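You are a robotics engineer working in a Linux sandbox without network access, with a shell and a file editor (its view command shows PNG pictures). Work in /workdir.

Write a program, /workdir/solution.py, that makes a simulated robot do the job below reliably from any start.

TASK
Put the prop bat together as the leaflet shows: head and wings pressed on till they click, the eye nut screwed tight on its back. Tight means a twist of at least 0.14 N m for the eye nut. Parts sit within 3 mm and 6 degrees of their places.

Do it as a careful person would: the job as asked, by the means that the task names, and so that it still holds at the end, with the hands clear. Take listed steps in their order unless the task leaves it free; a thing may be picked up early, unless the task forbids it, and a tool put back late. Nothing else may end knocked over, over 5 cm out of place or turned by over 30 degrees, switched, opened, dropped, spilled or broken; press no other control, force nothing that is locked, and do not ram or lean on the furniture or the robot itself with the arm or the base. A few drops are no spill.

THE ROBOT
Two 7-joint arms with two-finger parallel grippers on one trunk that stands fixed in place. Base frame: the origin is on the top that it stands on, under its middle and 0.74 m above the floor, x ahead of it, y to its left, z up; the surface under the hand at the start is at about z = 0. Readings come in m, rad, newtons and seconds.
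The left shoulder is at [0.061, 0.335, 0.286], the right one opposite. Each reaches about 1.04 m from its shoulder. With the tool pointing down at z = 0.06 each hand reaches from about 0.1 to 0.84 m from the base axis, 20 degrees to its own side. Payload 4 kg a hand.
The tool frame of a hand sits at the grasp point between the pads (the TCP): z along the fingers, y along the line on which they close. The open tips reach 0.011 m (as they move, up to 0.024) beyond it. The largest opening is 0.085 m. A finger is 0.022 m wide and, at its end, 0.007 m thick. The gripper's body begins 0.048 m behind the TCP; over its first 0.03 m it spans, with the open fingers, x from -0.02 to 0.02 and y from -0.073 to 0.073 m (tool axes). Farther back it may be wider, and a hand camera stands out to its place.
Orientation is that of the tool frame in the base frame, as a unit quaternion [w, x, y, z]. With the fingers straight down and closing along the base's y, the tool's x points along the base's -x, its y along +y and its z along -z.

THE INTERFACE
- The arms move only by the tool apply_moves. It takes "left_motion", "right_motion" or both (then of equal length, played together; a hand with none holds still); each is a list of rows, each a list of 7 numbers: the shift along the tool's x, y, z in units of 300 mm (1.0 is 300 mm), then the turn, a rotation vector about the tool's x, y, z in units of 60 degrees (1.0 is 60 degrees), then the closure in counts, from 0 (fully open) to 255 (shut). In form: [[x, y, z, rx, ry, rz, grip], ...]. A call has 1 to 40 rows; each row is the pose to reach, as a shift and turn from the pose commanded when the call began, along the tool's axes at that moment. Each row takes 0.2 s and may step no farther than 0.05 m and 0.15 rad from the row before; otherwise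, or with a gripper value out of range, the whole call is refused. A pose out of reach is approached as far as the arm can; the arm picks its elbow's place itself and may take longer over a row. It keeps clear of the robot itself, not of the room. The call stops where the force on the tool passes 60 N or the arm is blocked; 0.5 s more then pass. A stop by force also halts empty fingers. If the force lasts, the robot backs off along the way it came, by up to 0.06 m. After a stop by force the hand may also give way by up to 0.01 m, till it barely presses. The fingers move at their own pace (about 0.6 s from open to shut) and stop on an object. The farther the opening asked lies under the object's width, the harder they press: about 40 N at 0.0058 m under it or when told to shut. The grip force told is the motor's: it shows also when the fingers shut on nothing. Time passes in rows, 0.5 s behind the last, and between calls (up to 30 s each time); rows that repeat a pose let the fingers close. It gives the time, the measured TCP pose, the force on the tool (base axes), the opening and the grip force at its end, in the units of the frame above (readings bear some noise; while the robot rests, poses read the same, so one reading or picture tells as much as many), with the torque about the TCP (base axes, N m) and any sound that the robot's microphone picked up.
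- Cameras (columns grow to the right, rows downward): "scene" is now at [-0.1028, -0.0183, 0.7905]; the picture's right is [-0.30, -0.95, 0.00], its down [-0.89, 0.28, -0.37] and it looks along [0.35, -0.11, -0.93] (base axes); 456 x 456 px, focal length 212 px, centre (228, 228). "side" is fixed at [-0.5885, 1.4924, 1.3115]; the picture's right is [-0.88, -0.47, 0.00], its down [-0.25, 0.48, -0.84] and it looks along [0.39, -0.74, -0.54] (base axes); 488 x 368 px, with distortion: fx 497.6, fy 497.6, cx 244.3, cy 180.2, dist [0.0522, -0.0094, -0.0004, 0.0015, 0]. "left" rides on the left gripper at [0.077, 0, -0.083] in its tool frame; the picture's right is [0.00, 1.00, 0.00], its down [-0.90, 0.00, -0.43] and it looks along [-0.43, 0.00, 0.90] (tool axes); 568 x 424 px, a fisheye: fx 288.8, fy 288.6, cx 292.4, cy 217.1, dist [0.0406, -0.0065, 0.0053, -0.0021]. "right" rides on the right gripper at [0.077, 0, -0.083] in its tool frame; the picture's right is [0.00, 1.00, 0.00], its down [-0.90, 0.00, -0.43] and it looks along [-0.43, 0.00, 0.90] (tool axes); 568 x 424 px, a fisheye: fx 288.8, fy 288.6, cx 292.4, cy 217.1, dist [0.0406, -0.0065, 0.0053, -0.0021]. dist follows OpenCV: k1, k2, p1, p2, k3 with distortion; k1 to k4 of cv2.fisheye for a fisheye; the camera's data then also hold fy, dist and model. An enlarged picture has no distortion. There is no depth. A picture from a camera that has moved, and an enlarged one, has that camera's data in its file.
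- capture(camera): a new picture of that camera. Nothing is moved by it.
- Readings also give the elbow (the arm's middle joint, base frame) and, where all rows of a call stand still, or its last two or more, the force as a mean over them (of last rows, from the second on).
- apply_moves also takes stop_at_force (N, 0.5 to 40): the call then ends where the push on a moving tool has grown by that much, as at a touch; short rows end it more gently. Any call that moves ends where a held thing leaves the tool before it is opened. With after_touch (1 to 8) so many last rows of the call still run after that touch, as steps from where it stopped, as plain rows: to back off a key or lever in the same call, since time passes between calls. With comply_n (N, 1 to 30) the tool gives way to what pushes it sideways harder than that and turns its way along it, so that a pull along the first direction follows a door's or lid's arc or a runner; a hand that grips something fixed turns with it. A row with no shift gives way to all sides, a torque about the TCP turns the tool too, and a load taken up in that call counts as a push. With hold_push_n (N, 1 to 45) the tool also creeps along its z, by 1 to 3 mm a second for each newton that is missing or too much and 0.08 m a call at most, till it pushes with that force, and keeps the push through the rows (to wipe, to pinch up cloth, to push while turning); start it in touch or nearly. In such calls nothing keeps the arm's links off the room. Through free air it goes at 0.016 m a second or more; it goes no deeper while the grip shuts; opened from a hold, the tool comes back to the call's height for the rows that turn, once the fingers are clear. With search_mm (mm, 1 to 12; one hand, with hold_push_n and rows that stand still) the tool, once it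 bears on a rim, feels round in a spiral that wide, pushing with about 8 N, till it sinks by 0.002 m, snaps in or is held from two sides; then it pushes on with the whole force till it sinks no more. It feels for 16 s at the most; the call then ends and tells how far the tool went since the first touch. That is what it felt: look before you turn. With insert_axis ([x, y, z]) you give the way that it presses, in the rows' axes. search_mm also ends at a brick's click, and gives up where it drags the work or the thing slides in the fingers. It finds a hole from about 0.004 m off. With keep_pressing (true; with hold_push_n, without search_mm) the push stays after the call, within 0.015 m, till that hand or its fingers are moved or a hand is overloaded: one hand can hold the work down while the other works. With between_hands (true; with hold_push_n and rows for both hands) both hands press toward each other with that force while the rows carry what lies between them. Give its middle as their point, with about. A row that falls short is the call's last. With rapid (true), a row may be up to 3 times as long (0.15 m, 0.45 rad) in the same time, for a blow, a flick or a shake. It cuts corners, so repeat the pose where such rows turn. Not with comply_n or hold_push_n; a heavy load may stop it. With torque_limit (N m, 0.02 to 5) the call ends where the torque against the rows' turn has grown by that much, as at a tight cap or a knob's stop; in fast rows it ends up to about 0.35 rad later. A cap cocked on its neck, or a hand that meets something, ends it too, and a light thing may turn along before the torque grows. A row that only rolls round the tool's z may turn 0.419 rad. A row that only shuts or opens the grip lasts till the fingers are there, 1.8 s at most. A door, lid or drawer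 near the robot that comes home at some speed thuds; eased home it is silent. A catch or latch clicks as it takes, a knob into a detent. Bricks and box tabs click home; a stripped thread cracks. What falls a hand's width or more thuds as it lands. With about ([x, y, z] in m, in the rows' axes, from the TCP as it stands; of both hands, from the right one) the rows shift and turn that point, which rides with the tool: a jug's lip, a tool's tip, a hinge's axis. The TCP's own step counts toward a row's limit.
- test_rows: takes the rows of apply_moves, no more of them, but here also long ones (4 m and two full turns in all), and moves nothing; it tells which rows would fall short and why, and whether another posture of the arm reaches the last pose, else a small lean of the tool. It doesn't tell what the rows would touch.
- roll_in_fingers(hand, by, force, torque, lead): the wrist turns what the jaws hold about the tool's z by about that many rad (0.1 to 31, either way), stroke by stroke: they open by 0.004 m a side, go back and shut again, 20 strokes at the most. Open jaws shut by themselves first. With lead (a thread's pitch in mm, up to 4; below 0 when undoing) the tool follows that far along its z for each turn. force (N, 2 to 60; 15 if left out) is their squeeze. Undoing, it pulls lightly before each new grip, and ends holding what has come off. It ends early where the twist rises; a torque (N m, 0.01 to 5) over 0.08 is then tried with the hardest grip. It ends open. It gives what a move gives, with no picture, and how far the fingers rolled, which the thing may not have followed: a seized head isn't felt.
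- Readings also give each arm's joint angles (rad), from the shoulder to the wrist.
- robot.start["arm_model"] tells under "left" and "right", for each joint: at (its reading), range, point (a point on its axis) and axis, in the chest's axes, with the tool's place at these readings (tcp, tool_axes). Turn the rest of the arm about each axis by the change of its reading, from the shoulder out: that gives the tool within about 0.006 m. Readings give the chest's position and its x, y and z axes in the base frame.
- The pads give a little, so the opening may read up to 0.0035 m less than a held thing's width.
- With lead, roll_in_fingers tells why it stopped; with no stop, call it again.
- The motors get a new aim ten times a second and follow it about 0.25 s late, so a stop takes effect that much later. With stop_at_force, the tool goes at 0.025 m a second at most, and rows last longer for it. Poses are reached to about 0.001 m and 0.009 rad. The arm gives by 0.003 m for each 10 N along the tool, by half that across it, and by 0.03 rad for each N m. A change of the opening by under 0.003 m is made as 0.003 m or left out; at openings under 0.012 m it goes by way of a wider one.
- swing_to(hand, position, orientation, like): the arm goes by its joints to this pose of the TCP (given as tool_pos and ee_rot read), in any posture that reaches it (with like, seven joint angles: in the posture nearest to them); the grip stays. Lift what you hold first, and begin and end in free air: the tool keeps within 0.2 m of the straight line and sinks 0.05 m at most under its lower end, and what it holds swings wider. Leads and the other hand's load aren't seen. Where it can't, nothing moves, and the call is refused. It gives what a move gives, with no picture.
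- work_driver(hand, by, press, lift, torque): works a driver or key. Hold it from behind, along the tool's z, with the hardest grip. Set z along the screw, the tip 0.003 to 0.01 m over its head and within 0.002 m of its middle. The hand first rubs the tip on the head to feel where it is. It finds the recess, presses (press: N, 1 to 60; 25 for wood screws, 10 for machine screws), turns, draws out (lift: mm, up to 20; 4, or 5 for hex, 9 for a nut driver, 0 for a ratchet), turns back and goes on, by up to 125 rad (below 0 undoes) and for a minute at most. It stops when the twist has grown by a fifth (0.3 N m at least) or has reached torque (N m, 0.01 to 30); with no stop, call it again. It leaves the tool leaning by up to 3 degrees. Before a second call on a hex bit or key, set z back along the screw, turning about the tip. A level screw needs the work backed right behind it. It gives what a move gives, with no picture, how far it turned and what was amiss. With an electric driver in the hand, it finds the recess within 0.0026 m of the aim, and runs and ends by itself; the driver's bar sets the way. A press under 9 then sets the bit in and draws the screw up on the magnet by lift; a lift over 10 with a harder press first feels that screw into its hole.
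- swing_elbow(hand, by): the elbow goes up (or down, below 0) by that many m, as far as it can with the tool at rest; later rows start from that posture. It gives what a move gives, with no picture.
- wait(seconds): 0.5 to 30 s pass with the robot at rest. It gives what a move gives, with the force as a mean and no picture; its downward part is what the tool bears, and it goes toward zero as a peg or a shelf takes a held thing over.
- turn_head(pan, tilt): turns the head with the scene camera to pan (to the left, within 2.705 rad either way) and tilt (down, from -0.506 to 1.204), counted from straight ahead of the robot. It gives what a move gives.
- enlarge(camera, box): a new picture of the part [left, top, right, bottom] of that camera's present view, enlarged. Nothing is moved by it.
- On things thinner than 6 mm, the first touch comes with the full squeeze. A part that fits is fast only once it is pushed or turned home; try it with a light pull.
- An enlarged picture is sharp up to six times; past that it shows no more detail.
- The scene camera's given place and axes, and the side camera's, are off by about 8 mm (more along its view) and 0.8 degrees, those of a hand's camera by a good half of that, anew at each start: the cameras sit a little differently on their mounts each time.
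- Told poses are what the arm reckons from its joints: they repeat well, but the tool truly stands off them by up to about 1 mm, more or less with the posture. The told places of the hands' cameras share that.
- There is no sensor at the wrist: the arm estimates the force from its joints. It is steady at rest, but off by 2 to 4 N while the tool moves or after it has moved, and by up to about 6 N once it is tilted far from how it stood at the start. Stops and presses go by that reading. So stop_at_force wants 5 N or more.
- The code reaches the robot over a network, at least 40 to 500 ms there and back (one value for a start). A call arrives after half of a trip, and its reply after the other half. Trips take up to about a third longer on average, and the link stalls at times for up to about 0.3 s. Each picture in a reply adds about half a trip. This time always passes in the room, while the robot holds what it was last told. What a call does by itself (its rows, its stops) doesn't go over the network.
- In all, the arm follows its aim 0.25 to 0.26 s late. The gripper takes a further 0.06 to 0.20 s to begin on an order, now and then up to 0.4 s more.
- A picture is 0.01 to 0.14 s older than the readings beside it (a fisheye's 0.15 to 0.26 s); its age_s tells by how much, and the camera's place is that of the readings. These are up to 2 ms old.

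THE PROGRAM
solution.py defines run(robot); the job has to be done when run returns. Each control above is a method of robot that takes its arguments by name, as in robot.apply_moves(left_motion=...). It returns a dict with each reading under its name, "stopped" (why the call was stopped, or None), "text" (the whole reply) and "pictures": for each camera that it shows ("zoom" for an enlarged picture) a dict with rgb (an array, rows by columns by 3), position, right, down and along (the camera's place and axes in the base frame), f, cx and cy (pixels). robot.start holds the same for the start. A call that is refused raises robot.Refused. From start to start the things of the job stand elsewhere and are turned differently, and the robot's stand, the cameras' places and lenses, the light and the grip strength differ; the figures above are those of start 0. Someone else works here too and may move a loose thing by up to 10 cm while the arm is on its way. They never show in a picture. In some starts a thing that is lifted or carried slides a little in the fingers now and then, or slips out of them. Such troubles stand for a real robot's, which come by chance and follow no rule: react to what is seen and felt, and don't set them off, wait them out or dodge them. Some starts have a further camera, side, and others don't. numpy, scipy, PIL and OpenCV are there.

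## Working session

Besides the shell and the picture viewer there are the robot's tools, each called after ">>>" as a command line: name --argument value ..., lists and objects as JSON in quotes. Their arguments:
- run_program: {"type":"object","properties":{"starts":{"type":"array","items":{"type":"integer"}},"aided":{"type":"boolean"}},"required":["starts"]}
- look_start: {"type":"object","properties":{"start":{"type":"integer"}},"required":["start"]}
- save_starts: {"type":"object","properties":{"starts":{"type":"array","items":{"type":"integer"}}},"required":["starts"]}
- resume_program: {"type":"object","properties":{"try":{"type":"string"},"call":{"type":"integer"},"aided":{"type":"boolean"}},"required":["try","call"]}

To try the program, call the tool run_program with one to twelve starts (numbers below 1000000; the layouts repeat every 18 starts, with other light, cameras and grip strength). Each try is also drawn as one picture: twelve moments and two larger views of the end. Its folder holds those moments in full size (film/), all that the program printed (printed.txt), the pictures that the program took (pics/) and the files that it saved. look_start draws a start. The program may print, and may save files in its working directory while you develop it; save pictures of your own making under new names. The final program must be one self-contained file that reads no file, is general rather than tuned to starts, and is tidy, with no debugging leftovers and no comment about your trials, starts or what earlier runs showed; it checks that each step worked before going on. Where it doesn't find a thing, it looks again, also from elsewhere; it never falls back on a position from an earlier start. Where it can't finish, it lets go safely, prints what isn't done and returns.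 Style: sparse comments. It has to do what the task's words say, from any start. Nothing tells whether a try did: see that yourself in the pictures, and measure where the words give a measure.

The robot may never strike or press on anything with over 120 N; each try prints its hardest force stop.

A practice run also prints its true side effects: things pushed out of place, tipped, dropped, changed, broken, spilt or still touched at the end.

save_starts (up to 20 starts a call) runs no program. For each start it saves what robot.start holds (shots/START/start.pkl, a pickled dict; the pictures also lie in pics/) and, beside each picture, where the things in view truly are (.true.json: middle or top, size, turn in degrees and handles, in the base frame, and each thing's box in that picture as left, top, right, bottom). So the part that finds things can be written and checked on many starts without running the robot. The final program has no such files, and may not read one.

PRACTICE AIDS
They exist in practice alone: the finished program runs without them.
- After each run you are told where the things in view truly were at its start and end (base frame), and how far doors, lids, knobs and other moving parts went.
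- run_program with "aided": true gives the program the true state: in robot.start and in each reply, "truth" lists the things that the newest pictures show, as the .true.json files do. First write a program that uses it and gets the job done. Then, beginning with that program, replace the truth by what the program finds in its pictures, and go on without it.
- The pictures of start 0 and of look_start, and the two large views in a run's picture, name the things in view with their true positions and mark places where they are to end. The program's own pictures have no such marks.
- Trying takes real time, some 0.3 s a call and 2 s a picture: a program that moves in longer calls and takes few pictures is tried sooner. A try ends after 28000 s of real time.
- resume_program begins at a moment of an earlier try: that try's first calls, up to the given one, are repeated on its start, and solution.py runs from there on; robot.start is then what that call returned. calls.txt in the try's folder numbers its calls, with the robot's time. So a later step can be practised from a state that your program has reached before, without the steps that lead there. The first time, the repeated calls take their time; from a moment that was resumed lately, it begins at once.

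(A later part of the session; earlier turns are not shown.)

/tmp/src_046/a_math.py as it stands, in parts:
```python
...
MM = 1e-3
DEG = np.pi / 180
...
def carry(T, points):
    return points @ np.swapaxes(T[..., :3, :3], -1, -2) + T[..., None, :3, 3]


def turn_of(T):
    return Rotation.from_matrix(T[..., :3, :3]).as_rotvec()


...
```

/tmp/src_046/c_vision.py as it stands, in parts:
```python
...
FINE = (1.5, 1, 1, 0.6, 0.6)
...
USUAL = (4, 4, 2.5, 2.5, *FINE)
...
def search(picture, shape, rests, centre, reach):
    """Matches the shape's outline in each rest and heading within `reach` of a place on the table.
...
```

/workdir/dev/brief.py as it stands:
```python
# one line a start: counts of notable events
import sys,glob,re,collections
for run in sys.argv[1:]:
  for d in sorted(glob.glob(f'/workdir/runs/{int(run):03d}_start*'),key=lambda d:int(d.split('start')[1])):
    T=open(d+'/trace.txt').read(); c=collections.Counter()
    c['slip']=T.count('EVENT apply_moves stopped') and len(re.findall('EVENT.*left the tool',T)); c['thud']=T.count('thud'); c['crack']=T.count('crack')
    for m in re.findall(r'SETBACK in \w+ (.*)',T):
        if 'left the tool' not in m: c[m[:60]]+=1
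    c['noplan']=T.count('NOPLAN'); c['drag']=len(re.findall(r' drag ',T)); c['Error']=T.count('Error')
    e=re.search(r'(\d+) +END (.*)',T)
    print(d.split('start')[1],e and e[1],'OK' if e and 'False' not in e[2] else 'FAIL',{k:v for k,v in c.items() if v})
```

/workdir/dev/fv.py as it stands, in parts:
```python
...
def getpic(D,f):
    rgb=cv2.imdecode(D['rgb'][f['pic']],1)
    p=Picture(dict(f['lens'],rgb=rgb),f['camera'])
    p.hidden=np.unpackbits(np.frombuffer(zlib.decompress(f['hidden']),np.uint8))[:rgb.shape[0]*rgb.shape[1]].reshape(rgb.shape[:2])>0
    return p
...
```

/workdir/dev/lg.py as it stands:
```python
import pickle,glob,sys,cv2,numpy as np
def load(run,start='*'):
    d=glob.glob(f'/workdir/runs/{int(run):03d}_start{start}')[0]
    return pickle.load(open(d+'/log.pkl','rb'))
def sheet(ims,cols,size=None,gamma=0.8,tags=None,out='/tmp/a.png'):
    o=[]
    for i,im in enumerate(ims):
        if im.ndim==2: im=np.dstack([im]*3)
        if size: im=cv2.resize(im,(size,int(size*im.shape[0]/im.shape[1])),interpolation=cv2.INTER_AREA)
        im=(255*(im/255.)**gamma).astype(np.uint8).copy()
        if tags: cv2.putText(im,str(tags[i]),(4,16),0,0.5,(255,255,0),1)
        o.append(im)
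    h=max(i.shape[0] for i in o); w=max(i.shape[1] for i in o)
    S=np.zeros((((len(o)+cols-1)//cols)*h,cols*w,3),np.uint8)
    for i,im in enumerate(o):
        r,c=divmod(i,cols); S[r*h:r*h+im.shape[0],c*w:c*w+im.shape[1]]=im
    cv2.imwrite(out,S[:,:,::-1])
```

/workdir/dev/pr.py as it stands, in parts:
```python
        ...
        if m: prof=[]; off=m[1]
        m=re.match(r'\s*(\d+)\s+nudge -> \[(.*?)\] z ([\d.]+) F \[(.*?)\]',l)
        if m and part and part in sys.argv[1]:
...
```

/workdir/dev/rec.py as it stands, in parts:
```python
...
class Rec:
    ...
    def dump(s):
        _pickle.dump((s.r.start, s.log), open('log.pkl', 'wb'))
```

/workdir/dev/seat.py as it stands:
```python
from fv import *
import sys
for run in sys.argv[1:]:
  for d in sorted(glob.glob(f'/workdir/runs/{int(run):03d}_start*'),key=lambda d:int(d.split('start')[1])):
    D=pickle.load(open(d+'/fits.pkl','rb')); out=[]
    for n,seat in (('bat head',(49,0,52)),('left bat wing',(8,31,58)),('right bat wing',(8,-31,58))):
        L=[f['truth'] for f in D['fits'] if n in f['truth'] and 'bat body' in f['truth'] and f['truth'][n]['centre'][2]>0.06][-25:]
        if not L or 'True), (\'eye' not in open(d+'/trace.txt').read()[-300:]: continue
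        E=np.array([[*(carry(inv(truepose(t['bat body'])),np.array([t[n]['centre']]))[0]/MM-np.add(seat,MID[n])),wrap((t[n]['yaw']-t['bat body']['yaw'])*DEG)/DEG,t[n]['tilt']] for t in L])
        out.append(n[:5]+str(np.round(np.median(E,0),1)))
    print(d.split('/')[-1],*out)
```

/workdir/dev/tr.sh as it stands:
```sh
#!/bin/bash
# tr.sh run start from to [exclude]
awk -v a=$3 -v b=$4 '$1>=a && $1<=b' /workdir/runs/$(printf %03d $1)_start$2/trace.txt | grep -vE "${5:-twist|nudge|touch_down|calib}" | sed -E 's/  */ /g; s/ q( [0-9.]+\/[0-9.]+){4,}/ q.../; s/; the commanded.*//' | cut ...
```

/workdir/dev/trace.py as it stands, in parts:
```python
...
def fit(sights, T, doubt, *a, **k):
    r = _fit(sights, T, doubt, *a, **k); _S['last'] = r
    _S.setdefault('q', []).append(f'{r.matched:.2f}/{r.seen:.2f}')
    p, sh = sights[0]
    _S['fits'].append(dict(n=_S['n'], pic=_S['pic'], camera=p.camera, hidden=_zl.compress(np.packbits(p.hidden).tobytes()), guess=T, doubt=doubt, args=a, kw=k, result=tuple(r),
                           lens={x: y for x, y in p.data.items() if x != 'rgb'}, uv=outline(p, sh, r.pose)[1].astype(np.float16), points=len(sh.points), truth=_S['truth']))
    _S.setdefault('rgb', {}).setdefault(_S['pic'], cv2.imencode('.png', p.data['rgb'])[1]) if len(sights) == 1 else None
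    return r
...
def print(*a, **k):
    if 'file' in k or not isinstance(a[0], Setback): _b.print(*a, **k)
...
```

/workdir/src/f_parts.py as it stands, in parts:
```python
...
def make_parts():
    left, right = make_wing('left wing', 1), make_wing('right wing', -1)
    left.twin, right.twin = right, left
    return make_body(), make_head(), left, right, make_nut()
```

>>> run_program --starts '[312,313,314,315,316,317,318,319,320,321,322,323]' --aided true

```text
start 312: the program ran to its end; ended at 811 s after 467 calls; force stops 0; side effects: none; picture: runs/050_start312/film.png
truly, at the start (base frame, m): bat body middle [0.203, -0.557, 0.042], turned -119.0 degrees; bat head middle [0.341, -0.53, 0.016], turned 75.0 degrees; left bat wing middle [0.106, -0.717, 0.008], turned 112.0 degrees; right bat wing middle [0.198, -0.333, 0.008], turned -158.0 degrees; eye nut middle [0.372, -0.668, 0.006], turned -26.0 degrees; small headstone middle [0.33, -0.185, 0.044], turned -90.0 degrees; finial middle [0.267, -0.155, 0.024], turned 90.0 degrees; fence cross rail middle [0.33, 0.02, 0.006], turned -90.0 degrees; fence leaflet middle [0.614, 0.02, 0.133], turned -90.0 degrees; finial middle [0.267, -0.213, 0.024], turned 90.0 degrees; finial middle [0.211, -0.155, 0.024], turned 90.0 degrees; tall picket middle [0.278, 0.197, 0.089], turned -90.0 degrees; finial middle [0.211, -0.213, 0.024], turned 90.0 degrees; short picket middle [0.222, 0.197, 0.074], turned -90.0 degrees; tall picket middle [0.278, 0.253, 0.089], turned -90.0 degrees
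truly, at the end (base frame, m): bat body middle [0.201, -0.555, 0.042], turned -142.0 degrees; bat head middle [0.158, -0.59, 0.078], turned -141.0 degrees; left bat wing middle [0.257, -0.632, 0.066], turned -141.0 degrees; right bat wing middle [0.139, -0.484, 0.066], turned -142.0 degrees; eye nut middle [0.21, -0.549, 0.096], turned 2.0 degrees
The bat is assembled.

start 313: the program ran to its end; ended at 854 s after 546 calls; force stops 0; side effects: none; picture: runs/050_start313/film.png
truly, at the start (base frame, m): bat body middle [0.35, -0.086, 0.042], turned -83.0 degrees; bat head middle [0.372, 0.059, 0.016], turned 174.0 degrees; left bat wing middle [0.186, -0.155, 0.008], turned -180.0 degrees; right bat wing middle [0.348, 0.193, 0.008], turned 92.0 degrees; eye nut middle [0.301, 0.077, 0.006], turned 175.0 degrees; bat leaflet middle [0.578, 0.067, 0.133], turned -87.0 degrees; small headstone middle [0.33, 0.315, 0.044], turned -90.0 degrees; finial middle [0.267, 0.287, 0.024], turned 90.0 degrees; finial middle [0.267, 0.345, 0.024], turned 90.0 degrees; finial middle [0.211, 0.287, 0.024], turned 90.0 degrees; finial middle [0.211, 0.345, 0.024], turned 90.0 degrees
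truly, at the end (base frame, m): bat body middle [0.347, -0.117, 0.042], turned -144.0 degrees; bat head middle [0.302, -0.15, 0.077], turned -144.0 degrees; left bat wing middle [0.399, -0.196, 0.066], turned -144.0 degrees; right bat wing middle [0.288, -0.043, 0.066], turned -144.0 degrees; eye nut middle [0.356, -0.11, 0.096], turned 0.0 degrees; tall picket middle [0.278, 0.697, 0.089], turned -90.0 degrees; short picket middle [0.222, 0.753, 0.074], turned -90.0 degrees; short picket middle [0.222, 0.697, 0.074], turned -90.0 degrees
The bat is assembled.

start 314: the program ran to its end; ended at 990 s after 599 calls; force stops 0; side effects: none; picture: runs/050_start314/film.png
truly, at the start (base frame, m): bat body middle [0.103, -0.185, 0.042], turned 136.0 degrees; bat head middle [0.295, -0.099, 0.016], turned 20.0 degrees; left bat wing middle [0.293, -0.266, 0.008], turned -116.0 degrees; right bat wing middle [0.287, 0.018, 0.008], turned -131.0 degrees; eye nut middle [0.219, -0.114, 0.006], turned 77.0 degrees; bat leaflet middle [0.593, -0.123, 0.133], turned -95.0 degrees; small headstone middle [0.33, 0.215, 0.044], turned -90.0 degrees; finial middle [0.267, 0.187, 0.024], turned 90.0 degrees; finial middle [0.211, 0.187, 0.024], turned 90.0 degrees
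truly, at the end (base frame, m): bat body middle [0.105, -0.103, 0.042], turned -64.0 degrees; bat head middle [0.13, -0.154, 0.077], turned -64.0 degrees; left bat wing middle [0.192, -0.066, 0.066], turned -63.0 degrees; right bat wing middle [0.023, -0.149, 0.066], turned -64.0 degrees; eye nut middle [0.101, -0.094, 0.096], turned 140.0 degrees; tall picket middle [0.278, 0.653, 0.089], turned -90.0 degrees; short picket middle [0.222, 0.653, 0.074], turned -90.0 degrees; tall picket middle [0.278, 0.597, 0.089], turned -90.0 degrees; short picket middle [0.222, 0.597, 0.074], turned -90.0 degrees
The bat is assembled.

start 315: the program ran to its end; ended at 1211 s after 694 calls; force stops 0; side effects: none; picture: runs/050_start315/film.png
truly, at the start (base frame, m): bat body middle [0.277, 0.16, 0.042], turned 34.0 degrees; bat head middle [0.358, -0.043, 0.016], turned -77.0 degrees; left bat wing middle [0.163, -0.174, 0.008], turned -178.0 degrees; right bat wing middle [0.415, -0.159, 0.008], turned 1.0 degrees; eye nut middle [0.289, -0.273, 0.006], turned -6.0 degrees; bat leaflet middle [0.626, -0.155, 0.133], turned -91.0 degrees; small headstone middle [0.33, 0.315, 0.044], turned -90.0 degrees; finial middle [0.267, 0.287, 0.024], turned 90.0 degrees; finial middle [0.267, 0.345, 0.024], turned 90.0 degrees; finial middle [0.211, 0.287, 0.024], turned 90.0 degrees; finial middle [0.211, 0.345, 0.024], turned 90.0 degrees
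truly, at the end (base frame, m): bat body middle [0.266, 0.163, 0.042], turned -83.0 degrees; bat head middle [0.273, 0.107, 0.077], turned -82.0 degrees; left bat wing middle [0.36, 0.17, 0.066], turned -82.0 degrees; right bat wing middle [0.173, 0.147, 0.066], turned -84.0 degrees; eye nut middle [0.265, 0.173, 0.096], turned 60.0 degrees; tall picket middle [0.278, 0.753, 0.089], turned -90.0 degrees; tall picket middle [0.278, 0.697, 0.089], turned -90.0 degrees; short picket middle [0.222, 0.753, 0.074], turned -90.0 degrees; short picket middle [0.222, 0.697, 0.074], turned -90.0 degrees
The bat is assembled.

start 316: the program ran to its end; ended at 743 s after 491 calls; force stops 0; side effects: none; picture: runs/050_start316/film.png
truly, at the start (base frame, m): bat body middle [0.188, 0.023, 0.042], turned -11.0 degrees; bat head middle [0.302, 0.044, 0.016], turned 169.0 degrees; left bat wing middle [0.165, -0.14, 0.008], turned -145.0 degrees; right bat wing middle [0.395, -0.138, 0.008], turned 95.0 degrees; eye nut middle [0.399, 0.002, 0.006], turned -163.0 degrees; small headstone middle [0.33, 0.315, 0.044], turned -90.0 degrees; finial middle [0.267, 0.287, 0.024], turned 90.0 degrees; bat leaflet middle [0.598, -0.07, 0.133], turned -89.0 degrees; finial middle [0.267, 0.345, 0.024], turned 90.0 degrees; finial middle [0.211, 0.287, 0.024], turned 90.0 degrees; finial middle [0.211, 0.345, 0.024], turned 90.0 degrees; fence leaflet middle [0.613, 0.52, 0.133], turned -90.0 degrees
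truly, at the end (base frame, m): bat body middle [0.187, 0.02, 0.042], turned -34.0 degrees; bat head middle [0.233, -0.011, 0.077], turned -34.0 degrees; left bat wing middle [0.243, 0.096, 0.066], turned -34.0 degrees; right bat wing middle [0.138, -0.061, 0.066], turned -34.0 degrees; eye nut middle [0.178, 0.026, 0.096], turned -85.0 degrees; tall picket middle [0.278, 0.697, 0.089], turned -90.0 degrees
The bat is assembled.

start 317: the program ran to its end; ended at 1761 s after 866 calls; force stops 0; side effects: none; picture: runs/050_start317/film.png
truly, at the start (base frame, m): bat body middle [0.323, 0.11, 0.042], turned 158.0 degrees; bat head middle [0.188, -0.031, 0.016], turned -84.0 degrees; left bat wing middle [0.424, -0.277, 0.008], turned 28.0 degrees; right bat wing middle [0.188, -0.196, 0.008], turned 52.0 degrees; eye nut middle [0.285, -0.032, 0.006], turned -148.0 degrees; bat leaflet middle [0.615, 0.061, 0.133], turned -93.0 degrees; small headstone middle [0.33, 0.315, 0.044], turned -90.0 degrees; finial middle [0.267, 0.287, 0.024], turned 90.0 degrees; finial middle [0.211, 0.287, 0.024], turned 90.0 degrees; finial middle [0.267, 0.345, 0.024], turned 90.0 degrees; finial middle [0.211, 0.345, 0.024], turned 90.0 degrees
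truly, at the end (base frame, m): bat body middle [0.234, 0.119, 0.042], turned 76.0 degrees; bat head middle [0.248, 0.174, 0.077], turned 75.0 degrees; left bat wing middle [0.144, 0.146, 0.066], turned 77.0 degrees; right bat wing middle [0.327, 0.102, 0.066], turned 76.0 degrees; eye nut middle [0.232, 0.109, 0.096], turned 55.0 degrees; tall picket middle [0.278, 0.697, 0.089], turned -90.0 degrees
The bat is assembled.

start 318: the program ran to its end; ended at 2161 s after 1211 calls; force stops 0; side effects: none; picture: runs/050_start318/film.png
truly, at the start (base frame, m): bat body middle [0.383, -0.009, 0.042], turned -91.0 degrees; bat head middle [0.276, 0.037, 0.016], turned 110.0 degrees; left bat wing middle [0.123, -0.186, 0.008], turned 40.0 degrees; right bat wing middle [0.22, 0.174, 0.008], turned -61.0 degrees; eye nut middle [0.419, -0.221, 0.006], turned -157.0 degrees; bat leaflet middle [0.563, 0.006, 0.133], turned -89.0 degrees; small headstone middle [0.33, 0.315, 0.044], turned -90.0 degrees; finial middle [0.267, 0.287, 0.024], turned 90.0 degrees; finial middle [0.267, 0.345, 0.024], turned 90.0 degrees; finial middle [0.211, 0.287, 0.024], turned 90.0 degrees; finial middle [0.211, 0.345, 0.024], turned 90.0 degrees
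truly, at the end (base frame, m): bat body middle [0.316, -0.016, 0.042], turned 178.0 degrees; bat head middle [0.259, -0.014, 0.077], turned 177.0 degrees; left bat wing middle [0.308, -0.11, 0.066], turned 179.0 degrees; right bat wing middle [0.314, 0.079, 0.066], turned 178.0 degrees; eye nut middle [0.326, -0.016, 0.096], turned -38.0 degrees; tall picket middle [0.278, 0.753, 0.089], turned -90.0 degrees; tall picket middle [0.278, 0.697, 0.089], turned -90.0 degrees; short picket middle [0.222, 0.753, 0.074], turned -90.0 degrees; short picket middle [0.222, 0.697, 0.074], turned -90.0 degrees
The bat is assembled.

start 319: the program ran to its end; ended at 1581 s after 849 calls; force stops 0; side effects: none; picture: runs/050_start319/film.png
truly, at the start (base frame, m): bat body middle [0.378, -0.144, 0.042], turned -117.0 degrees; bat head middle [0.341, 0.234, 0.016], turned 19.0 degrees; left bat wing middle [0.195, -0.065, 0.008], turned -4.0 degrees; right bat wing middle [0.343, 0.096, 0.008], turned -167.0 degrees; eye nut middle [0.163, -0.273, 0.006], turned -132.0 degrees; bat leaflet middle [0.607, 0.05, 0.133], turned -91.0 degrees; small headstone middle [0.33, 0.315, 0.044], turned -90.0 degrees; finial middle [0.267, 0.287, 0.024], turned 90.0 degrees; finial middle [0.211, 0.287, 0.024], turned 90.0 degrees; finial middle [0.267, 0.345, 0.024], turned 90.0 degrees; finial middle [0.211, 0.345, 0.024], turned 90.0 degrees
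truly, at the end (base frame, m): bat body middle [0.373, -0.143, 0.042], turned -140.0 degrees; bat head middle [0.329, -0.179, 0.077], turned -142.0 degrees; left bat wing middle [0.429, -0.219, 0.066], turned -140.0 degrees; right bat wing middle [0.309, -0.074, 0.066], turned -141.0 degrees; eye nut middle [0.381, -0.137, 0.096], turned 109.0 degrees
The bat is assembled.

start 320: the program ran to its end; ended at 811 s after 542 calls; force stops 0; side effects: none; picture: runs/050_start320/film.png
truly, at the start (base frame, m): bat body middle [0.171, 0.148, 0.042], turned 174.0 degrees; bat head middle [0.375, 0.145, 0.016], turned -93.0 degrees; left bat wing middle [0.086, -0.189, 0.008], turned -174.0 degrees; right bat wing middle [0.412, 0.008, 0.008], turned 50.0 degrees; eye nut middle [0.132, -0.013, 0.006], turned -120.0 degrees; small headstone middle [0.33, 0.265, 0.044], turned -90.0 degrees; fence leaflet middle [0.614, 0.47, 0.133], turned -90.0 degrees; finial middle [0.267, 0.237, 0.024], turned 90.0 degrees; finial middle [0.267, 0.295, 0.024], turned 90.0 degrees; bat leaflet middle [0.624, -0.066, 0.133], turned -92.0 degrees; finial middle [0.211, 0.237, 0.024], turned 90.0 degrees; finial middle [0.211, 0.295, 0.024], turned 90.0 degrees; fence cross rail middle [0.33, 0.47, 0.006], turned -90.0 degrees
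truly, at the end (base frame, m): bat body middle [0.19, 0.142, 0.042], turned -124.0 degrees; bat head middle [0.158, 0.095, 0.077], turned -123.0 degrees; left bat wing middle [0.266, 0.086, 0.066], turned -123.0 degrees; right bat wing middle [0.109, 0.191, 0.066], turned -124.0 degrees; eye nut middle [0.195, 0.151, 0.096], turned 65.0 degrees; tall picket middle [0.278, 0.703, 0.089], turned -90.0 degrees; tall picket middle [0.278, 0.647, 0.089], turned -90.0 degrees; short picket middle [0.222, 0.703, 0.074], turned -90.0 degrees; short picket middle [0.222, 0.647, 0.074], turned -90.0 degrees
The bat is assembled.

start 321: the program ran to its end; ended at 813 s after 489 calls; force stops 0; side effects: none; picture: runs/050_start321/film.png
truly, at the start (base frame, m): bat body middle [0.244, -0.166, 0.042], turned 175.0 degrees; bat head middle [0.257, 0.097, 0.016], turned 101.0 degrees; left bat wing middle [0.293, -0.002, 0.008], turned -85.0 degrees; right bat wing middle [0.126, 0.152, 0.008], turned -131.0 degrees; eye nut middle [0.326, -0.283, 0.006], turned 35.0 degrees; bat leaflet middle [0.571, -0.157, 0.133], turned -105.0 degrees; small headstone middle [0.33, 0.315, 0.044], turned -90.0 degrees; finial middle [0.267, 0.287, 0.024], turned 90.0 degrees
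truly, at the end (base frame, m): bat body middle [0.246, -0.17, 0.042], turned 152.0 degrees; bat head middle [0.196, -0.144, 0.077], turned 153.0 degrees; left bat wing middle [0.198, -0.251, 0.066], turned 152.0 degrees; right bat wing middle [0.287, -0.085, 0.066], turned 151.0 degrees; eye nut middle [0.255, -0.175, 0.096], turned -65.0 degrees; tall picket middle [0.278, 0.697, 0.089], turned -90.0 degrees; short picket middle [0.222, 0.753, 0.074], turned -90.0 degrees; short picket middle [0.222, 0.697, 0.074], turned -90.0 degrees
The bat is assembled.

start 322: the program ran to its end; ended at 858 s after 555 calls; force stops 0; side effects: none; picture: runs/050_start322/film.png
truly, at the start (base frame, m): bat body middle [0.165, -0.004, 0.042], turned -101.0 degrees; bat head middle [0.25, 0.148, 0.016], turned 48.0 degrees; left bat wing middle [0.401, -0.14, 0.008], turned -2.0 degrees; right bat wing middle [0.125, 0.193, 0.008], turned -9.0 degrees; eye nut middle [0.2, -0.256, 0.006], turned -86.0 degrees; bat leaflet middle [0.618, -0.071, 0.133], turned -89.0 degrees; small headstone middle [0.33, 0.315, 0.044], turned -90.0 degrees; finial middle [0.267, 0.287, 0.024], turned 90.0 degrees; finial middle [0.211, 0.287, 0.024], turned 90.0 degrees; finial middle [0.267, 0.345, 0.024], turned 90.0 degrees; finial middle [0.211, 0.345, 0.024], turned 90.0 degrees
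truly, at the end (base frame, m): bat body middle [0.19, 0.006, 0.042], turned -163.0 degrees; bat head middle [0.136, -0.011, 0.077], turned -163.0 degrees; left bat wing middle [0.212, -0.086, 0.066], turned -163.0 degrees; right bat wing middle [0.159, 0.095, 0.066], turned -164.0 degrees; eye nut middle [0.2, 0.008, 0.096], turned -20.0 degrees; tall picket middle [0.278, 0.753, 0.089], turned -90.0 degrees; tall picket middle [0.278, 0.697, 0.089], turned -90.0 degrees; short picket middle [0.222, 0.697, 0.074], turned -90.0 degrees
The bat is assembled.

start 323: the program ran to its end; ended at 935 s after 602 calls; force stops 0; side effects: none; picture: runs/050_start323/film.png
truly, at the start (base frame, m): bat body middle [0.237, -0.123, 0.042], turned -178.0 degrees; bat head middle [0.346, 0.085, 0.016], turned -48.0 degrees; left bat wing middle [0.241, -0.312, 0.008], turned -105.0 degrees; right bat wing middle [0.224, 0.053, 0.008], turned 166.0 degrees; eye nut middle [0.357, -0.111, 0.006], turned -133.0 degrees; bat leaflet middle [0.566, -0.03, 0.133], turned -93.0 degrees; small headstone middle [0.28, 0.215, 0.044], turned -90.0 degrees; fence leaflet middle [0.564, 0.42, 0.133], turned -90.0 degrees; finial middle [0.217, 0.187, 0.024], turned 90.0 degrees
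truly, at the end (base frame, m): bat body middle [0.238, -0.12, 0.042], turned 158.0 degrees; bat head middle [0.186, -0.1, 0.077], turned 159.0 degrees; left bat wing middle [0.2, -0.206, 0.066], turned 159.0 degrees; right bat wing middle [0.269, -0.031, 0.066], turned 158.0 degrees; eye nut middle [0.248, -0.124, 0.096], turned 32.0 degrees; tall picket middle [0.228, 0.653, 0.089], turned -90.0 degrees; tall picket middle [0.228, 0.597, 0.089], turned -90.0 degrees; short picket middle [0.172, 0.653, 0.074], turned -90.0 degrees; short picket middle [0.172, 0.597, 0.074], turned -90.0 degrees
The bat is assembled.
```

```bash
cd /workdir/dev; python brief.py 50; python seat.py 50 | cut -c10-44; cat > seen.py <<'EOF'
import glob,re,sys,numpy as np
for part in ('eye nut','head','wing'):
  out=[];b=[];err=[]
  for run in sys.argv[1:]:
   for d in sorted(glob.glob(f'/workdir/runs/{int(run):03d}_start*')):
    L=open(d+'/trace.txt').read().split('\n'); cur=None
    for i,l in enumerate(L):
        if ' step ' in l: cur=l
        if 'line_up ->' in l and part in cur:
            m=[x for x in L[max(0,i-4):i] if 'in_hand' in x][-1]
            q=re.findall(r'([\d.]+)/([\d.]+) ',m.split('moved')[0]); out.append(float(q[0][1]))
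            b.append(float(re.findall(r'([\d.]+)/([\d.]+) ',l.split('body')[0])[-1][1]))
            e=re.search(r'err \[(.*?)\]',l); err.append(np.linalg.norm([float(x) for x in e[1].split()][:2]) if e else 0)
  print(part,'held',np.percentile(out,[0,10,50]),'body',np.percentile(b,[0,10,50]).round(2),'err',np.percentile(err,[50,90,100]).round(1))
EOF
python seen.py 48 49; python seen.py 50
```

```text
312 467 OK {}
313 546 OK {}
314 599 OK {'the body is not where it was': 1, 'the thread of the eye nut did not catch': 1}
315 694 OK {'slip': 5}
316 491 OK {}
317 866 OK {'slip': 3, 'thud': 1, 'the head is not where it was': 1, 'noplan': 1}
318 1211 OK {'slip': 10, 'thud': 2, 'the eye nut is not where it was': 1, 'the thread of the eye nut did not catch': 1}
319 849 OK {'slip': 4, 'thud': 1, 'the right wing is not where it was': 1, 'the eye nut has turned in the fingers': 1, 'stopped in row 2 (left hand): the force on the tool changed ': 1}
320 542 OK {'the body is not where it was': 1}
321 489 OK {}
322 555 OK {'slip': 2}
323 602 OK {'the head is not where it was': 1}
312 bat h[-0.5  1.1  1.3  1.   1. ]
313 bat h[-0.1  0.2  0.3  0.   0. ]
314 bat h[0.9 0.1 0.3 0.  0. ] left
315 bat h[0.5 0.1 0.3 1.  0. ] left
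316 bat h[-0.4  0.   0.3  0.   0. ]
317 bat h[ 0.9 -0.3  0.3 -1.   0. ]
318 bat h[ 1.1 -0.   0.3 -1.   0. ]
319 bat h[ 0.9 -0.7  0.3 -2.   1. ]
320 bat h[ 1.  -0.2  0.3  1.   0. ]
321 bat h[0.5 0.5 0.3 1.  1. ] left
322 bat h[0.7 0.5 0.3 0.  0. ] left
323 bat h[-0.2  0.9  0.3  1.   0. ]
eye nut held [0.   0.07 0.17] body [0.5  0.55 0.61] err [0.8 1.3 1.7]
head held [0.22 0.71 0.79] body [0.93 0.94 0.96] err [0.6 1.5 1.8]
wing held [0.17  0.208 0.64 ] body [0.36 0.52 0.64] err [0.7 1.4 3.5]
eye nut held [0.14 0.15 0.17] body [0.53 0.54 0.6 ] err [0.6 1.4 2. ]
head held [0.77 0.77 0.78] body [0.92 0.93 0.96] err [0.6 1.6 2. ]
wing held [0.23  0.346 0.655] body [0.27 0.49 0.63] err [1.  1.6 2.9]
```

```bash
cd /workdir; for s in 314 318; do echo "## $s"; n=$(grep "did not catch" runs/050_start$s/trace.txt | awk '{print $1}'); dev/tr.sh 50 $s $((n-32)) $n 'calib|TEST|touch_down' | sed -E 's/nudge -> //; s/ gap.* g [0-9]+$//' | cut -c1-200 | awk '/^ *[0-9]+ \[/{printf "%s; ", $0; next} {print "\n" $0}' | sed -E 's/\[-?0\. -?0\. /[/g' | cut -c1-420 | grep . | grep -v "^ *4[0-9][0-9] \[3" ; done; n=$(grep "force on the tool changed" runs/050_start319/trace.txt | head -1| awk '{print $1}'); dev/tr.sh 50 319 $((n-40)) $((n+25)) 'calib|TEST|touch_down|nudge'
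```

```text
## 314
 355 take -> z 34.4 F [-2.5 0. 0.8] gap 6.0 g 29 off [ 0.3 0. -0.4] [ 0. -0.4 0.2] q3 -0.0
 360 in_hand -> pic 44 q 0.96/0.14 1.00/0.13 moved [-0.7 -0. -0. ] [-0.1 -4.9 0. ] err [ 0.3 0.6 -2.7] yaw -0.0 tilt 4.9/0 gap 6.0
 367 line_up -> pic 45 q 0.93/0.95 1.00/0.54 body err [0.1 0.8 0.1] yaw -0.3 tilt 0.1/0 off [-0.2 -0.3 13.4] home z 111.9 z 125.3 F [-1.4 0.5 -1.1]
 370 [-1.] z 118.0 F [-1.4 0.8 1.2];  371 [-1.] z 116.9 F [-1.4 0.8 1.7];  372 [-1.] z 115.6 F [-0.9 0.7 1.5];  373 [-1.] z 115.7 F [-0.8 0.7 1.5];  374 [-1.] z 115.2 F [-0.7 1.3 4.1];  375 [-1.] z 115.2 F [-0.7 1.9 6.5];  376 [2.] z 115.2 F [-0.9 1. 2.1];  377 [-3.] z 115.2 F [-0.8 2.5 8.2]; 
 379 twist -> 90 along -0.4 sum 0.25 pic 46 q 0.95/0.78 z 115.2 F [-4. 0. 8.4] gap 6.0 g 28 Tz -0.06 bat -40.0 [ 109. -100. 42.] eye -85.0 [100. -94. 102.]
 380 [3.] z 115.1 F [-2. 0.8 2. ];  381 [1.2] z 116.1 F [-2.6 -0.1 0.4];  382 [1.2] z 117.4 F [-2.6 -0.3 0.3];  383 [1.2] z 118.3 F [-2.6 -0.4 0.3];  384 [1.2] z 120.2 F [-2.6 -0.7 -0.2];  385 [1.2] z 121.1 F [-2.4 -1. -0.2]; 
 385 held_fast -> False
 386 SETBACK in screw_on the thread of the eye nut did not catch
## 318
 588 take -> z 35.0 F [-0.1 1.1 -0.4] gap 6.0 g 32 off [-0.6 0. -0.1] [ 0.1 -0.1 0.1] q3 0.0
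 593 in_hand -> pic 62 q 0.93/0.15 1.00/0.16 moved [-0.6 0. 0.6] [-0.1 -4.7 0. ] err [ 0. 0.6 -2.1] yaw 179.8 tilt 4.5/3 gap 6.0
 599 line_up -> pic 63 q... body err [-0. 0.1 0. ] yaw -0.2 tilt 0.1/0 off [-0.1 -0.1 12.8] home z 112.7 z 125.5 F [ 1.6 1.5 -1. ]
 602 [-1.] z 119.3 F [-0.7 2.4 -0.3];  603 [-1.] z 118.4 F [-0.1 2. 0. ];  604 [-1.] z 117.3 F [-0.7 0.6 -0.8];  605 [-1.] z 116.9 F [-0.6 0.6 1.4];  606 [-1.] z 116.9 F [-1. 0.4 2.5];  607 [1.3] z 116.9 F [-0.8 0.3 0.4];  608 [-3.] z 116.8 F [-1.3 -1.1 5.8]; 
 610 twist -> 90 along -0.3 sum 0.25 pic 64 q 0.92/0.72 z 116.7 F [ 1.3 -0.7 4.8] gap 6.0 g 32 Tz -0.09 bat -160.0 [383. 55. 42.] eye 5.0 [393. 59. 102.]
 611 [3.] z 116.3 F [ 1.1 1.8 -1.2];  612 [1.2] z 117.3 F [0.8 0.2 0.2];  613 [1.2] z 118.1 F [ 0.2 1.8 -0.2];  614 [1.2] z 120.0 F [-0.2 0.1 -3.1];  615 [1.2] z 120.7 F [-0.1 -0.5 -1.9];  616 [1.2] z 122.7 F [ 0.3 2.2 -0.3]; 
 616 held_fast -> False
 617 SETBACK in screw_on the thread of the eye nut did not catch
 587 EVENT apply_moves None ['heard: snap'] [85.3, 16.0]
 591 step eye nut left g10 seat 0
 600 examine -> eye nut 0.77 [428.4 -18.4 -0. ] y26 t0 pic 81 q... err [ 0.4 -0.4 0.7] yaw -0.0 tilt 0.1/0
 612 take -> z 35.1 F [ 0. 0.6 -0.5] gap 6.0 g 42 off [-0. 0. -0.1] [ 0.3 0. -0.2] q3 -0.0
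 618 in_hand -> pic 82 q... moved [ 14.6 0.6 -12.2] [ 6.7 -32.4 3.9] err [ 7.1 14.3 30.5] yaw -2.1 tilt 32.7/1 gap 6.0
 618 SETBACK in line_up the eye nut has turned in the fingers
 624 in_hand -> pic 83 q... moved [-0.1 0. 0.4] [ 0.1 0.2 -0. ] err [-14.3 -5.5 30.6] yaw -2.3 tilt 33.0/1 gap 6.0
 625 EVENT apply_moves stopped in row 2 (left hand): the force on the tool changed by as much as was asked
 625 SETBACK in follow stopped in row 2 (left hand): the force on the tool changed by as much as was asked
 628 step eye nut right g15 > [430. -20. 0.] y90 t0
 637 examine -> eye nut 0.88 [428.2 -17.6 -0.6] y26 t0 pic 84 q 0.12/1.00 0.88/1.00 err [-0.8 0.4 0.1] yaw -0.2 tilt 0.0/0
 637 take -> None
 637 step eye nut left g11 seat 7
 646 examine -> eye nut 0.95 [428.1 -17.8 -0.5] y26 t0 pic 85 q 0.95/1.00 err [-0.9 0.2 0.2] yaw 0.1 tilt 0.1/0
```

```bash
cd /workdir/dev; python - <<'EOF'
import glob,re,numpy as np
for d in sorted(glob.glob('/workdir/runs/04[689]_start*')+glob.glob('/workdir/runs/050_start*')):
    L=open(d+'/trace.txt').read().split('\n'); cur=None
    for i,l in enumerate(L):
        if ' step ' in l: cur=l
        if 'line_up ->' in l and 'eye nut' in cur:
            m=[x for x in L[max(0,i-4):i] if 'in_hand' in x][-1]
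            ok=[x for x in L[i:] if 'held_fast' in x or 'SETBACK' in x][0].split()[-1]
            g=re.search(r'pic (\d+) q (.*?) moved \[(.*?)\] \[(.*?)\] err \[(.*?)\] yaw \S+ tilt (\S+)',m)
            if not g: continue
            mv=np.array(g[3].split(),float); r=np.array(g[4].split(),float); t=g[6].split('/')
            if abs(r[1])>1.5 or ok!='True' or int(t[1])>1: print(d.split('start')[1],g[1],g[2][:20],mv[[0,2]],r[1],'errz',g[5].split()[2],g[6],ok)
EOF
python fv.py 50 314 44 && cp /tmp/a.png /tmp/a1.png; python fv.py 50 318 62 && cp /tmp/a.png /tmp/a2.png; python fv.py 50 319 82; python -c "
import cv2,numpy as np
cv2.imwrite('/tmp/a.png',np.hstack([cv2.imread(f) for f in ('/tmp/a1.png','/tmp/a2.png','/tmp/a.png')]))"
```

```text
202 62 0.78/0.15 1.00/0.15 [ 0.1 -3.1] 1.3 errz 0.2 1.5/2 True
304 46 1.00/0.12 1.00/0.12 [-0.5 -0.9] -2.8 errz 2. 3.3/0 False
304 51 1.00/0.11 1.00/0.11 [-0.3  0.5] -1.8 errz -0.3 2.0/3 True
306 51 0.00/0.00 0.00/0.00  [0.7 0.8] 14.7 errz -1.1 15.0/1 False
308 83 0.00/0.00 0.00/0.00  [-0.4  0.3] 15.7 errz -2.3 15.7/1 False
309 49 1.00/0.18 1.00/0.18 [-0.2 -1.3] -0.7 errz -0.4 1.0/2 True
314 44 0.96/0.14 1.00/0.13 [-0.7 -0. ] -4.9 errz -2.7 4.9/0 False
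318 62 0.93/0.15 1.00/0.16 [-0.6  0.6] -4.7 errz -2.1 4.5/3 False
```

View /tmp/a.png

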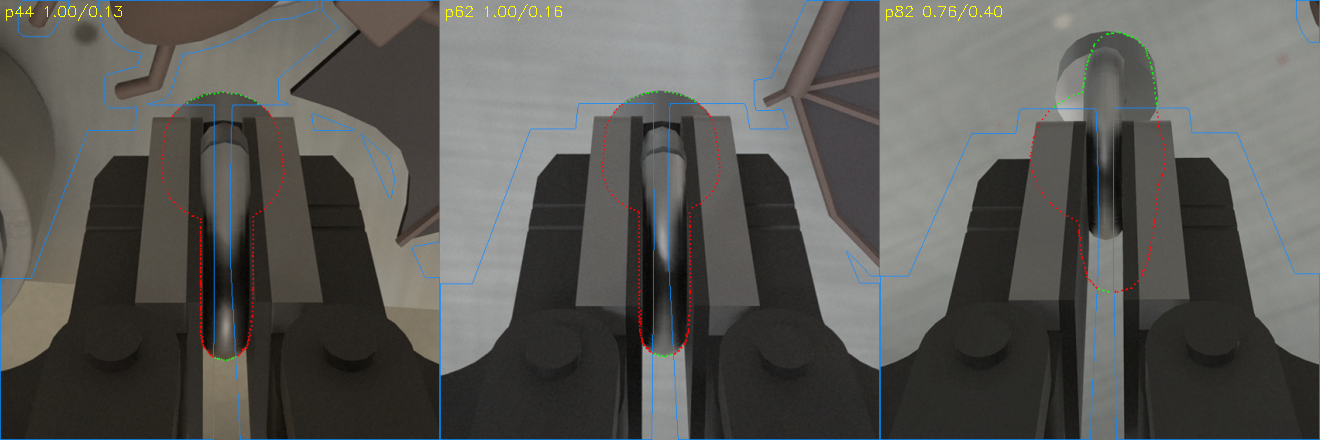

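```bash
cd /workdir/dev; cat > slide.py <<'EOF'
from fv import *
import sys,re
parts=make_parts(); nut=parts[-1]; out=[]
for d in sorted(glob.glob('/workdir/runs/0[345]*_start*')):
    if int(d.split('/')[-1][:3])<37: continue
    try: D=pickle.load(open(d+'/fits.pkl','rb'))
    except Exception: continue
    seen=set()
    for f in D['fits']:
        if f['points']!=len(nut.shape.points) or 'pivot' in f['kw'] and 0: continue
        pv=f['kw'].get('pivot') if 'pivot' in f['kw'] else (f['args'][1] if len(f['args'])>1 else None)
        if pv is None or pv[2,2]>-0.8 or f['pic'] in seen or 'eye nut' not in f['truth']: continue
        seen.add(f['pic']); t=f['truth']['eye nut']; G=f['guess']
        if G[2,2]<0.99 or G[2,3]<0.1: continue
        e=pv[:3,:3].T@(np.array(t['centre'])-carry(G,np.array([[0,0,18.7]])*MM)[0])/MM
        out.append((d,f['pic'],e,t['tilt']))
        if norm(e)>1.8 or t['tilt']>1: print(d.split('/')[-1],f['pic'],e.round(1),t['tilt'])
print(len(out),np.median([o[2] for o in out],0),np.median(abs(np.array([o[2] for o in out])),0))
pickle.dump(out,open('/tmp/slides.pkl','wb'))
EOF
python slide.py
```

```text
037_start40 64 [ 1.5  0.3 -2.6] 3
037_start44 45 [ 1.6  0.1 -1.9] 2
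038_start52 51 [0.1 0.1 1.4] 12
048_start202 62 [-1.1  0.2 -2.8] 2
048_start204 65 [-0.   0.  -2.9] 0
048_start216 83 [-0.2  0.7 -3. ] 1
049_start301 48 [ 0.3 -0.1 -3.1] 1
049_start304 46 [-1.6  0.5  1.1] 0
049_start304 51 [1.2 0.2 0.2] 3
049_start308 83 [-0.2  0.4 -1.9] 1
049_start309 49 [ 0.9  0.3 -1.7] 2
050_start314 44 [-0.7  0.5 -2.7] 0
050_start315 62 [-1.6  0.4  0.9] 0
050_start317 75 [-0.8 -0.6 -3. ] 0
050_start318 62 [-0.9  0.  -1.6] 3
050_start319 82 [-0.   0.7 18.7] 1
050_start321 39 [-1.2  2.1 -0.2] 0
74 [-0.03  0.1   0.03] [0.39 0.37 0.45]
```

```bash
cd /workdir/dev; cat > slide2.py <<'EOF'
from fv import *
parts=make_parts(); nut=parts[-1]; S=pickle.load(open('/tmp/slides.pkl','rb')); C=[]
for d,pic,e,tilt in S:
    D=pickle.load(open(d+'/fits.pkl','rb')); f=[f for f in D['fits'] if f['pic']==pic][0]
    pv=f['kw']['pivot'] if 'pivot' in f['kw'] else f['args'][1]
    if norm(e)<8 and tilt<8 and f['result'][2]>0.08: C.append((d.split('/')[-1],getpic(D,f),f['guess'],pv,e,tilt,np.array(f['truth']['eye nut']['centre'])))
pickle.dump(C,open('/tmp/slides2.pkl','wb'))
EOF
python slide2.py; cat > slide3.py <<'EOF'
from fv import *
nut=make_parts()[-1]; C=pickle.load(open('/tmp/slides2.pkl','rb'))
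for play in [(0.6,0.3,3,0.5,2,0.5),(1.2,0.3,2,0.5,1,0.5),(1.2,0.3,2,0.5,0.5,0.5),(1.2,0.3,2,0.5,0.2,0.5)]:
    R=[]
    for name,p,G,pv,e,tilt,c in C:
        a=fit([(p,nut.shape)],G,play,FINE,pv); b=fit([(p,nut.shape)],G,play,USUAL,pv)
        r=b if b.matched>a.matched+0.1 else a
        T=r.pose if r.matched>0.6 else G
        err=pv[:3,:3].T@(carry(T,np.array([[0,0,18.7]])*MM)[0]-c)/MM; M=inv(pv)@T@inv(G)@pv
        R.append((err[0],err[2],turn_of(M)[1]/DEG,tilt,r.matched))
        if norm(e)>1.8 or tilt>1: print('  ',name[-3:],e[[0,2]].round(1),tilt,'err',err[[0,2]].round(1),f'{R[-1][2]:.1f} {r.matched:.2f}',end=';')
    R=np.array(R); print('\n',play,len(R),'rms',np.sqrt((R[:,:3]**2).mean(0)).round(2),'minmatch',R[:,4].min().round(2))
EOF
python slide3.py
```

```text
   t40 [ 1.5 -2.6] 3 err [-1.7  1. ] -1.3 1.00;   202 [-1.1 -2.8] 2 err [ 1.1 -0.2] 1.3 1.00;   204 [-0.  -2.9] 0 err [-0.  -0.3] 0.6 1.00;   216 [-0.2 -3. ] 1 err [ 0.1 -0.4] 1.3 1.00;   301 [ 0.3 -3.1] 1 err [-0.4 -0.5] 0.6 1.00;   304 [-1.6  1.1] 0 err [ 1.2 -2. ] -2.8 1.00;   304 [1.2 0.2] 3 err [-1.4  0.3] -1.8 1.00;   309 [ 0.9 -1.7] 2 err [-1.   0.4] -0.7 1.00;   314 [-0.7 -2.7] 0 err [0.3 2.7] -4.9 0.96;   315 [-1.6  0.9] 0 err [ 1.5 -1.3] -0.5 1.00;   317 [-0.8 -3. ] 0 err [ 0.6 -0.2] -0.4 1.00;   318 [-0.9 -1.6] 3 err [0.5 2.1] -4.7 0.93;   321 [-1.2 -0.2] 0 err [1.2 0.4] 0.1 1.00;
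 (0.6, 0.3, 3, 0.5, 2, 0.5) 61 rms [0.64 0.72 1.17] minmatch 0.93
   t40 [ 1.5 -2.6] 3 err [-2.4  1.7] -0.2 1.00;   202 [-1.1 -2.8] 2 err [ 1.4 -0.5] 0.6 1.00;   204 [-0.  -2.9] 0 err [ 0.  -0.3] 0.5 1.00;   216 [-0.2 -3. ] 1 err [ 0.4 -0.6] 0.6 1.00;   301 [ 0.3 -3.1] 1 err [-0.4 -0.5] 0.5 1.00;   304 [-1.6  1.1] 0 err [-0.  -0.7] -0.7 1.00;   304 [1.2 0.2] 3 err [-2.  1.] -0.5 1.00;   309 [ 0.9 -1.7] 2 err [-1.4  0.8] -0.1 1.00;   314 [-0.7 -2.7] 0 err [-1.7  4.5] -1.3 1.00;   315 [-1.6  0.9] 0 err [ 1.3 -1. ] -0.1 1.00;   317 [-0.8 -3. ] 0 err [0.1 0.3] 0.2 1.00;   318 [-0.9 -1.6] 3 err [ 1.4 -1.7] 0.8 1.00;   321 [-1.2 -0.2] 0 err [1.3 0.4] 0.0 1.00;
 (1.2, 0.3, 2, 0.5, 1, 0.5) 61 rms [0.71 0.85 0.31] minmatch 1.0
   t40 [ 1.5 -2.6] 3 err [-2.5  1.8] -0.1 1.00;   202 [-1.1 -2.8] 2 err [ 1.6 -0.7] 0.2 1.00;   204 [-0.  -2.9] 0 err [ 0.2 -0.4] 0.1 1.00;   216 [-0.2 -3. ] 1 err [ 0.6 -0.8] 0.1 1.00;   301 [ 0.3 -3.1] 1 err [-0.3 -0.6] 0.1 1.00;   304 [-1.6  1.1] 0 err [-0.3 -0.5] -0.2 1.00;   304 [1.2 0.2] 3 err [-2.2  1.1] -0.2 1.00;   309 [ 0.9 -1.7] 2 err [-1.4  0.9] -0.0 1.00;   314 [-0.7 -2.7] 0 err [-2.1  4.9] -0.4 1.00;   315 [-1.6  0.9] 0 err [ 1.2 -1. ] -0.0 1.00;   317 [-0.8 -3. ] 0 err [0.2 0.2] 0.1 1.00;   318 [-0.9 -1.6] 3 err [ 1.7 -1.9] 0.2 1.00;   321 [-1.2 -0.2] 0 err [1.3 0.4] 0.0 1.00;
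 (1.2, 0.3, 2, 0.5, 0.5, 0.5) 61 rms [0.76 0.91 0.09] minmatch 1.0
   t40 [ 1.5 -2.6] 3 err [-2.5  1.8] -0.0 1.00;   202 [-1.1 -2.8] 2 err [ 1.7 -0.7] 0.0 1.00;   204 [-0.  -2.9] 0 err [ 0.2 -0.5] 0.0 1.00;   216 [-0.2 -3. ] 1 err [ 0.7 -0.8] 0.0 1.00;   301 [ 0.3 -3.1] 1 err [-0.2 -0.7] 0.0 1.00;   304 [-1.6  1.1] 0 err [-0.4 -0.4] -0.0 1.00;   304 [1.2 0.2] 3 err [-2.3  1.2] -0.0 1.00;   309 [ 0.9 -1.7] 2 err [-1.4  0.9] -0.0 1.00;   314 [-0.7 -2.7] 0 err [-2.3  5. ] -0.1 1.00;   315 [-1.6  0.9] 0 err [ 1.2 -1. ] -0.0 1.00;   317 [-0.8 -3. ] 0 err [0.2 0.2] 0.0 1.00;   318 [-0.9 -1.6] 3 err [ 1.8 -2. ] 0.0 1.00;   321 [-1.2 -0.2] 0 err [1.3 0.4] 0.0 1.00;
 (1.2, 0.3, 2, 0.5, 0.2, 0.5) 61 rms [0.78 0.93 0.01] minmatch 1.0
```

```bash
cd /workdir/dev; head -c 1500 layouts.py; echo; echo ----; cat pl.py | head -70; echo ----; head -30 ns.py; ls -la maps.pkl; ls ../shots | wc -l
```

```text
import sys; sys.path.insert(0,'/workdir/dev')
import json,glob,pickle,numpy as np,cv2
from geo import *
P,_,_=pickle.load(open('/workdir/dev/geo.pkl','rb'))
MID={'bat head':[5.3,0,24.7],'eye nut':[0,0,18.7],'bat body':[-1.6,0,42],'left bat wing':[-4.3,63.5,7.7],'right bat wing':[-4.3,-63.5,7.7]}
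def things(s):
    T={}
    for f in glob.glob(f'/workdir/shots/{s}/pics/*.true.json'):
        j=json.load(open(f)); L=j if isinstance(j,list) else j.get('things',j)
        for t in L: T[t['name']+('' if t['name'] in MID else str(t.get('centre')))]=t
    return T
def pose(t):
    R=rz(np.radians(t['yaw']))@rx(np.radians(t['tilt'])); return R,np.array(t['centre'])-R@MID[t['name']]*1e-3
HU={'bat body':m_body(P['body']),'bat head':m_head(P['head']),'eye nut':m_nut(P['nut']),'left bat wing':m_wing(P['wing']),'right bat wing':m_wing(P['wing'],-1)}
if __name__=='__main__':
  ims=[]
  for s in range(18):
    k=330; im=np.full((260,500,3),235,np.uint8); px=lambda p:np.round(np.c_[200-p[:,1]*k,240-p[:,0]*k]).astype(np.int32)
    for y in (0.33,0,-0.33): cv2.circle(im,tuple(px(np.array([[0.06*(y!=0),y]]))[0].tolist()),int(0.05*k),(120,120,120),-1)
    for y in (0.33,-0.33): cv2.circle(im,tuple(px(np.array([[0.06,y]]))[0].tolist()),int(0.24*k),(120,120,220),1); cv2.circle(im,tuple(px(np.array([[0.06,y]]))[0].tolist()),int(0.70*k),(120,220,120),1)
    for n,t in things(s).items():
        if n in MID:
            R,o=pose(t)
            for h in HU[n]: cv2.fillConvexPoly(im,cv2.convexHull(px(h*
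----
# offline planner state from a snapshot
import pickle,zlib,glob,time
from ns import *
np.set_printoptions(precision=2,suppress=True,linewidth=200)
def state(run,start,call=None):
    d=glob.glob(f'/workdir/runs/{int(run):03d}_start{start}')[0]
    S=pickle.load(open(d+'/snaps.pkl','rb'))
    if call is None: print(list(S)); call=list(S)[-1]
    d=pickle.loads(zlib.decompress(S[call]))
    arms=[Arm.__new__(Arm) for _ in range(2)]
    for a,v in zip(arms,d['arms']): a.__dict__.update(v)
    parts=make_parts()
    for p,v in zip(parts,d['parts']):
        p.pose,p.mounted=v['pose'],v['mounted']
        if v['mishaps'].shape==p.mishaps.shape: p.mishaps=v['mishaps']
    P=Planner(arms,parts); P.heights,P.floor=d['heights'],d['floor']
    return P
def tell(m):
    if m is None: return 'None'
    return f"{m.part.name} {m.arm.side} g{[g is m.grasp for g in m.part.grasps].index(True)} "+(f'seat {m.seat}' if m.seat is not None else f'> {m.place[:3,3]} up {m.place[2,:3]} yaw {yaw_of(m.place)/DEG:.0f}')
----
import sys,glob
sys.path.insert(0,'/workdir/dev')
from lg import *
for _f in sorted(glob.glob('/workdir/src/*.py')): exec(compile(open(_f).read(),_f,'exec'))
np.set_printoptions(precision=2,suppress=True,linewidth=200)
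def toolpose(o,side):
    w,x,y,z=o[side+'_ee_rot']; return pose(o[side+'_tool_pos'],Rotation.from_quat([x,y,z,w]).as_rotvec())
def shots(run,start):
    st,L=load(run,start); last=st; out=[]
    for n,kw,o in L:
        if 'left_tool_pos' in o: last=o
        if n in('capture','enlarge'):
            s=kw['camera']; out.append(dict(kind=n,side=s,box=kw.get('box'),data=list(o['pictures'].values())[0],tool=toolpose(last,s),gap=last[s+'_finger_gap'],truth=o.get('truth')))
    return st,out
MID={'bat head':[5.3,0,24.7],'eye nut':[0,0,18.7],'bat body':[-1.6,0,42],'left bat wing':[-4.3,63.5,7.7],'right bat wing':[-4.3,-63.5,7.7]}
def truepose(t):
    T=flat(0,0,t['yaw']*DEG)@pose(turn=(t['tilt']*DEG,0,0)); T[:3,3]=np.array(t['centre'])-T[:3,:3]@MID[t['name']]*MM; return T
def draw(pic,shape,T,im=None,col=(0,255,0)):
    im=pic.data['rgb'].copy() if im is None else im
    for u in outline(pic,shape,T)[1]:
        x,y=np.round(u).astype(int)
        if 0<=y<im.shape[0] and 0<=x<im.shape[1]: im[y:y+1+(im.shape[0]>450),x:x+1+(im.shape[0]>450)]=col if not pic.hidden[y,x] else (255,0,0)
    return im
def mapim(h,floor=None):
    im=cv2.applyColorMap(np.clip(h/0.3*255,0,255).astype(np.uint8),cv2.COLORMAP_JET)[:,:,::-1].copy(); im[h==0]=(90,90,90)
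    if floor is not None: im[floor&(h==0)]=230
    return np.ascontiguousarray(im[::-1,::-1])
RUNS=[(17,18)]+[(18,s) for s in (19,20,21,22,23,24,25,26,27,30,31,32)]
-rw-r--r-- 1 agent agent 11852417 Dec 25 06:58 maps.pkl
18
```

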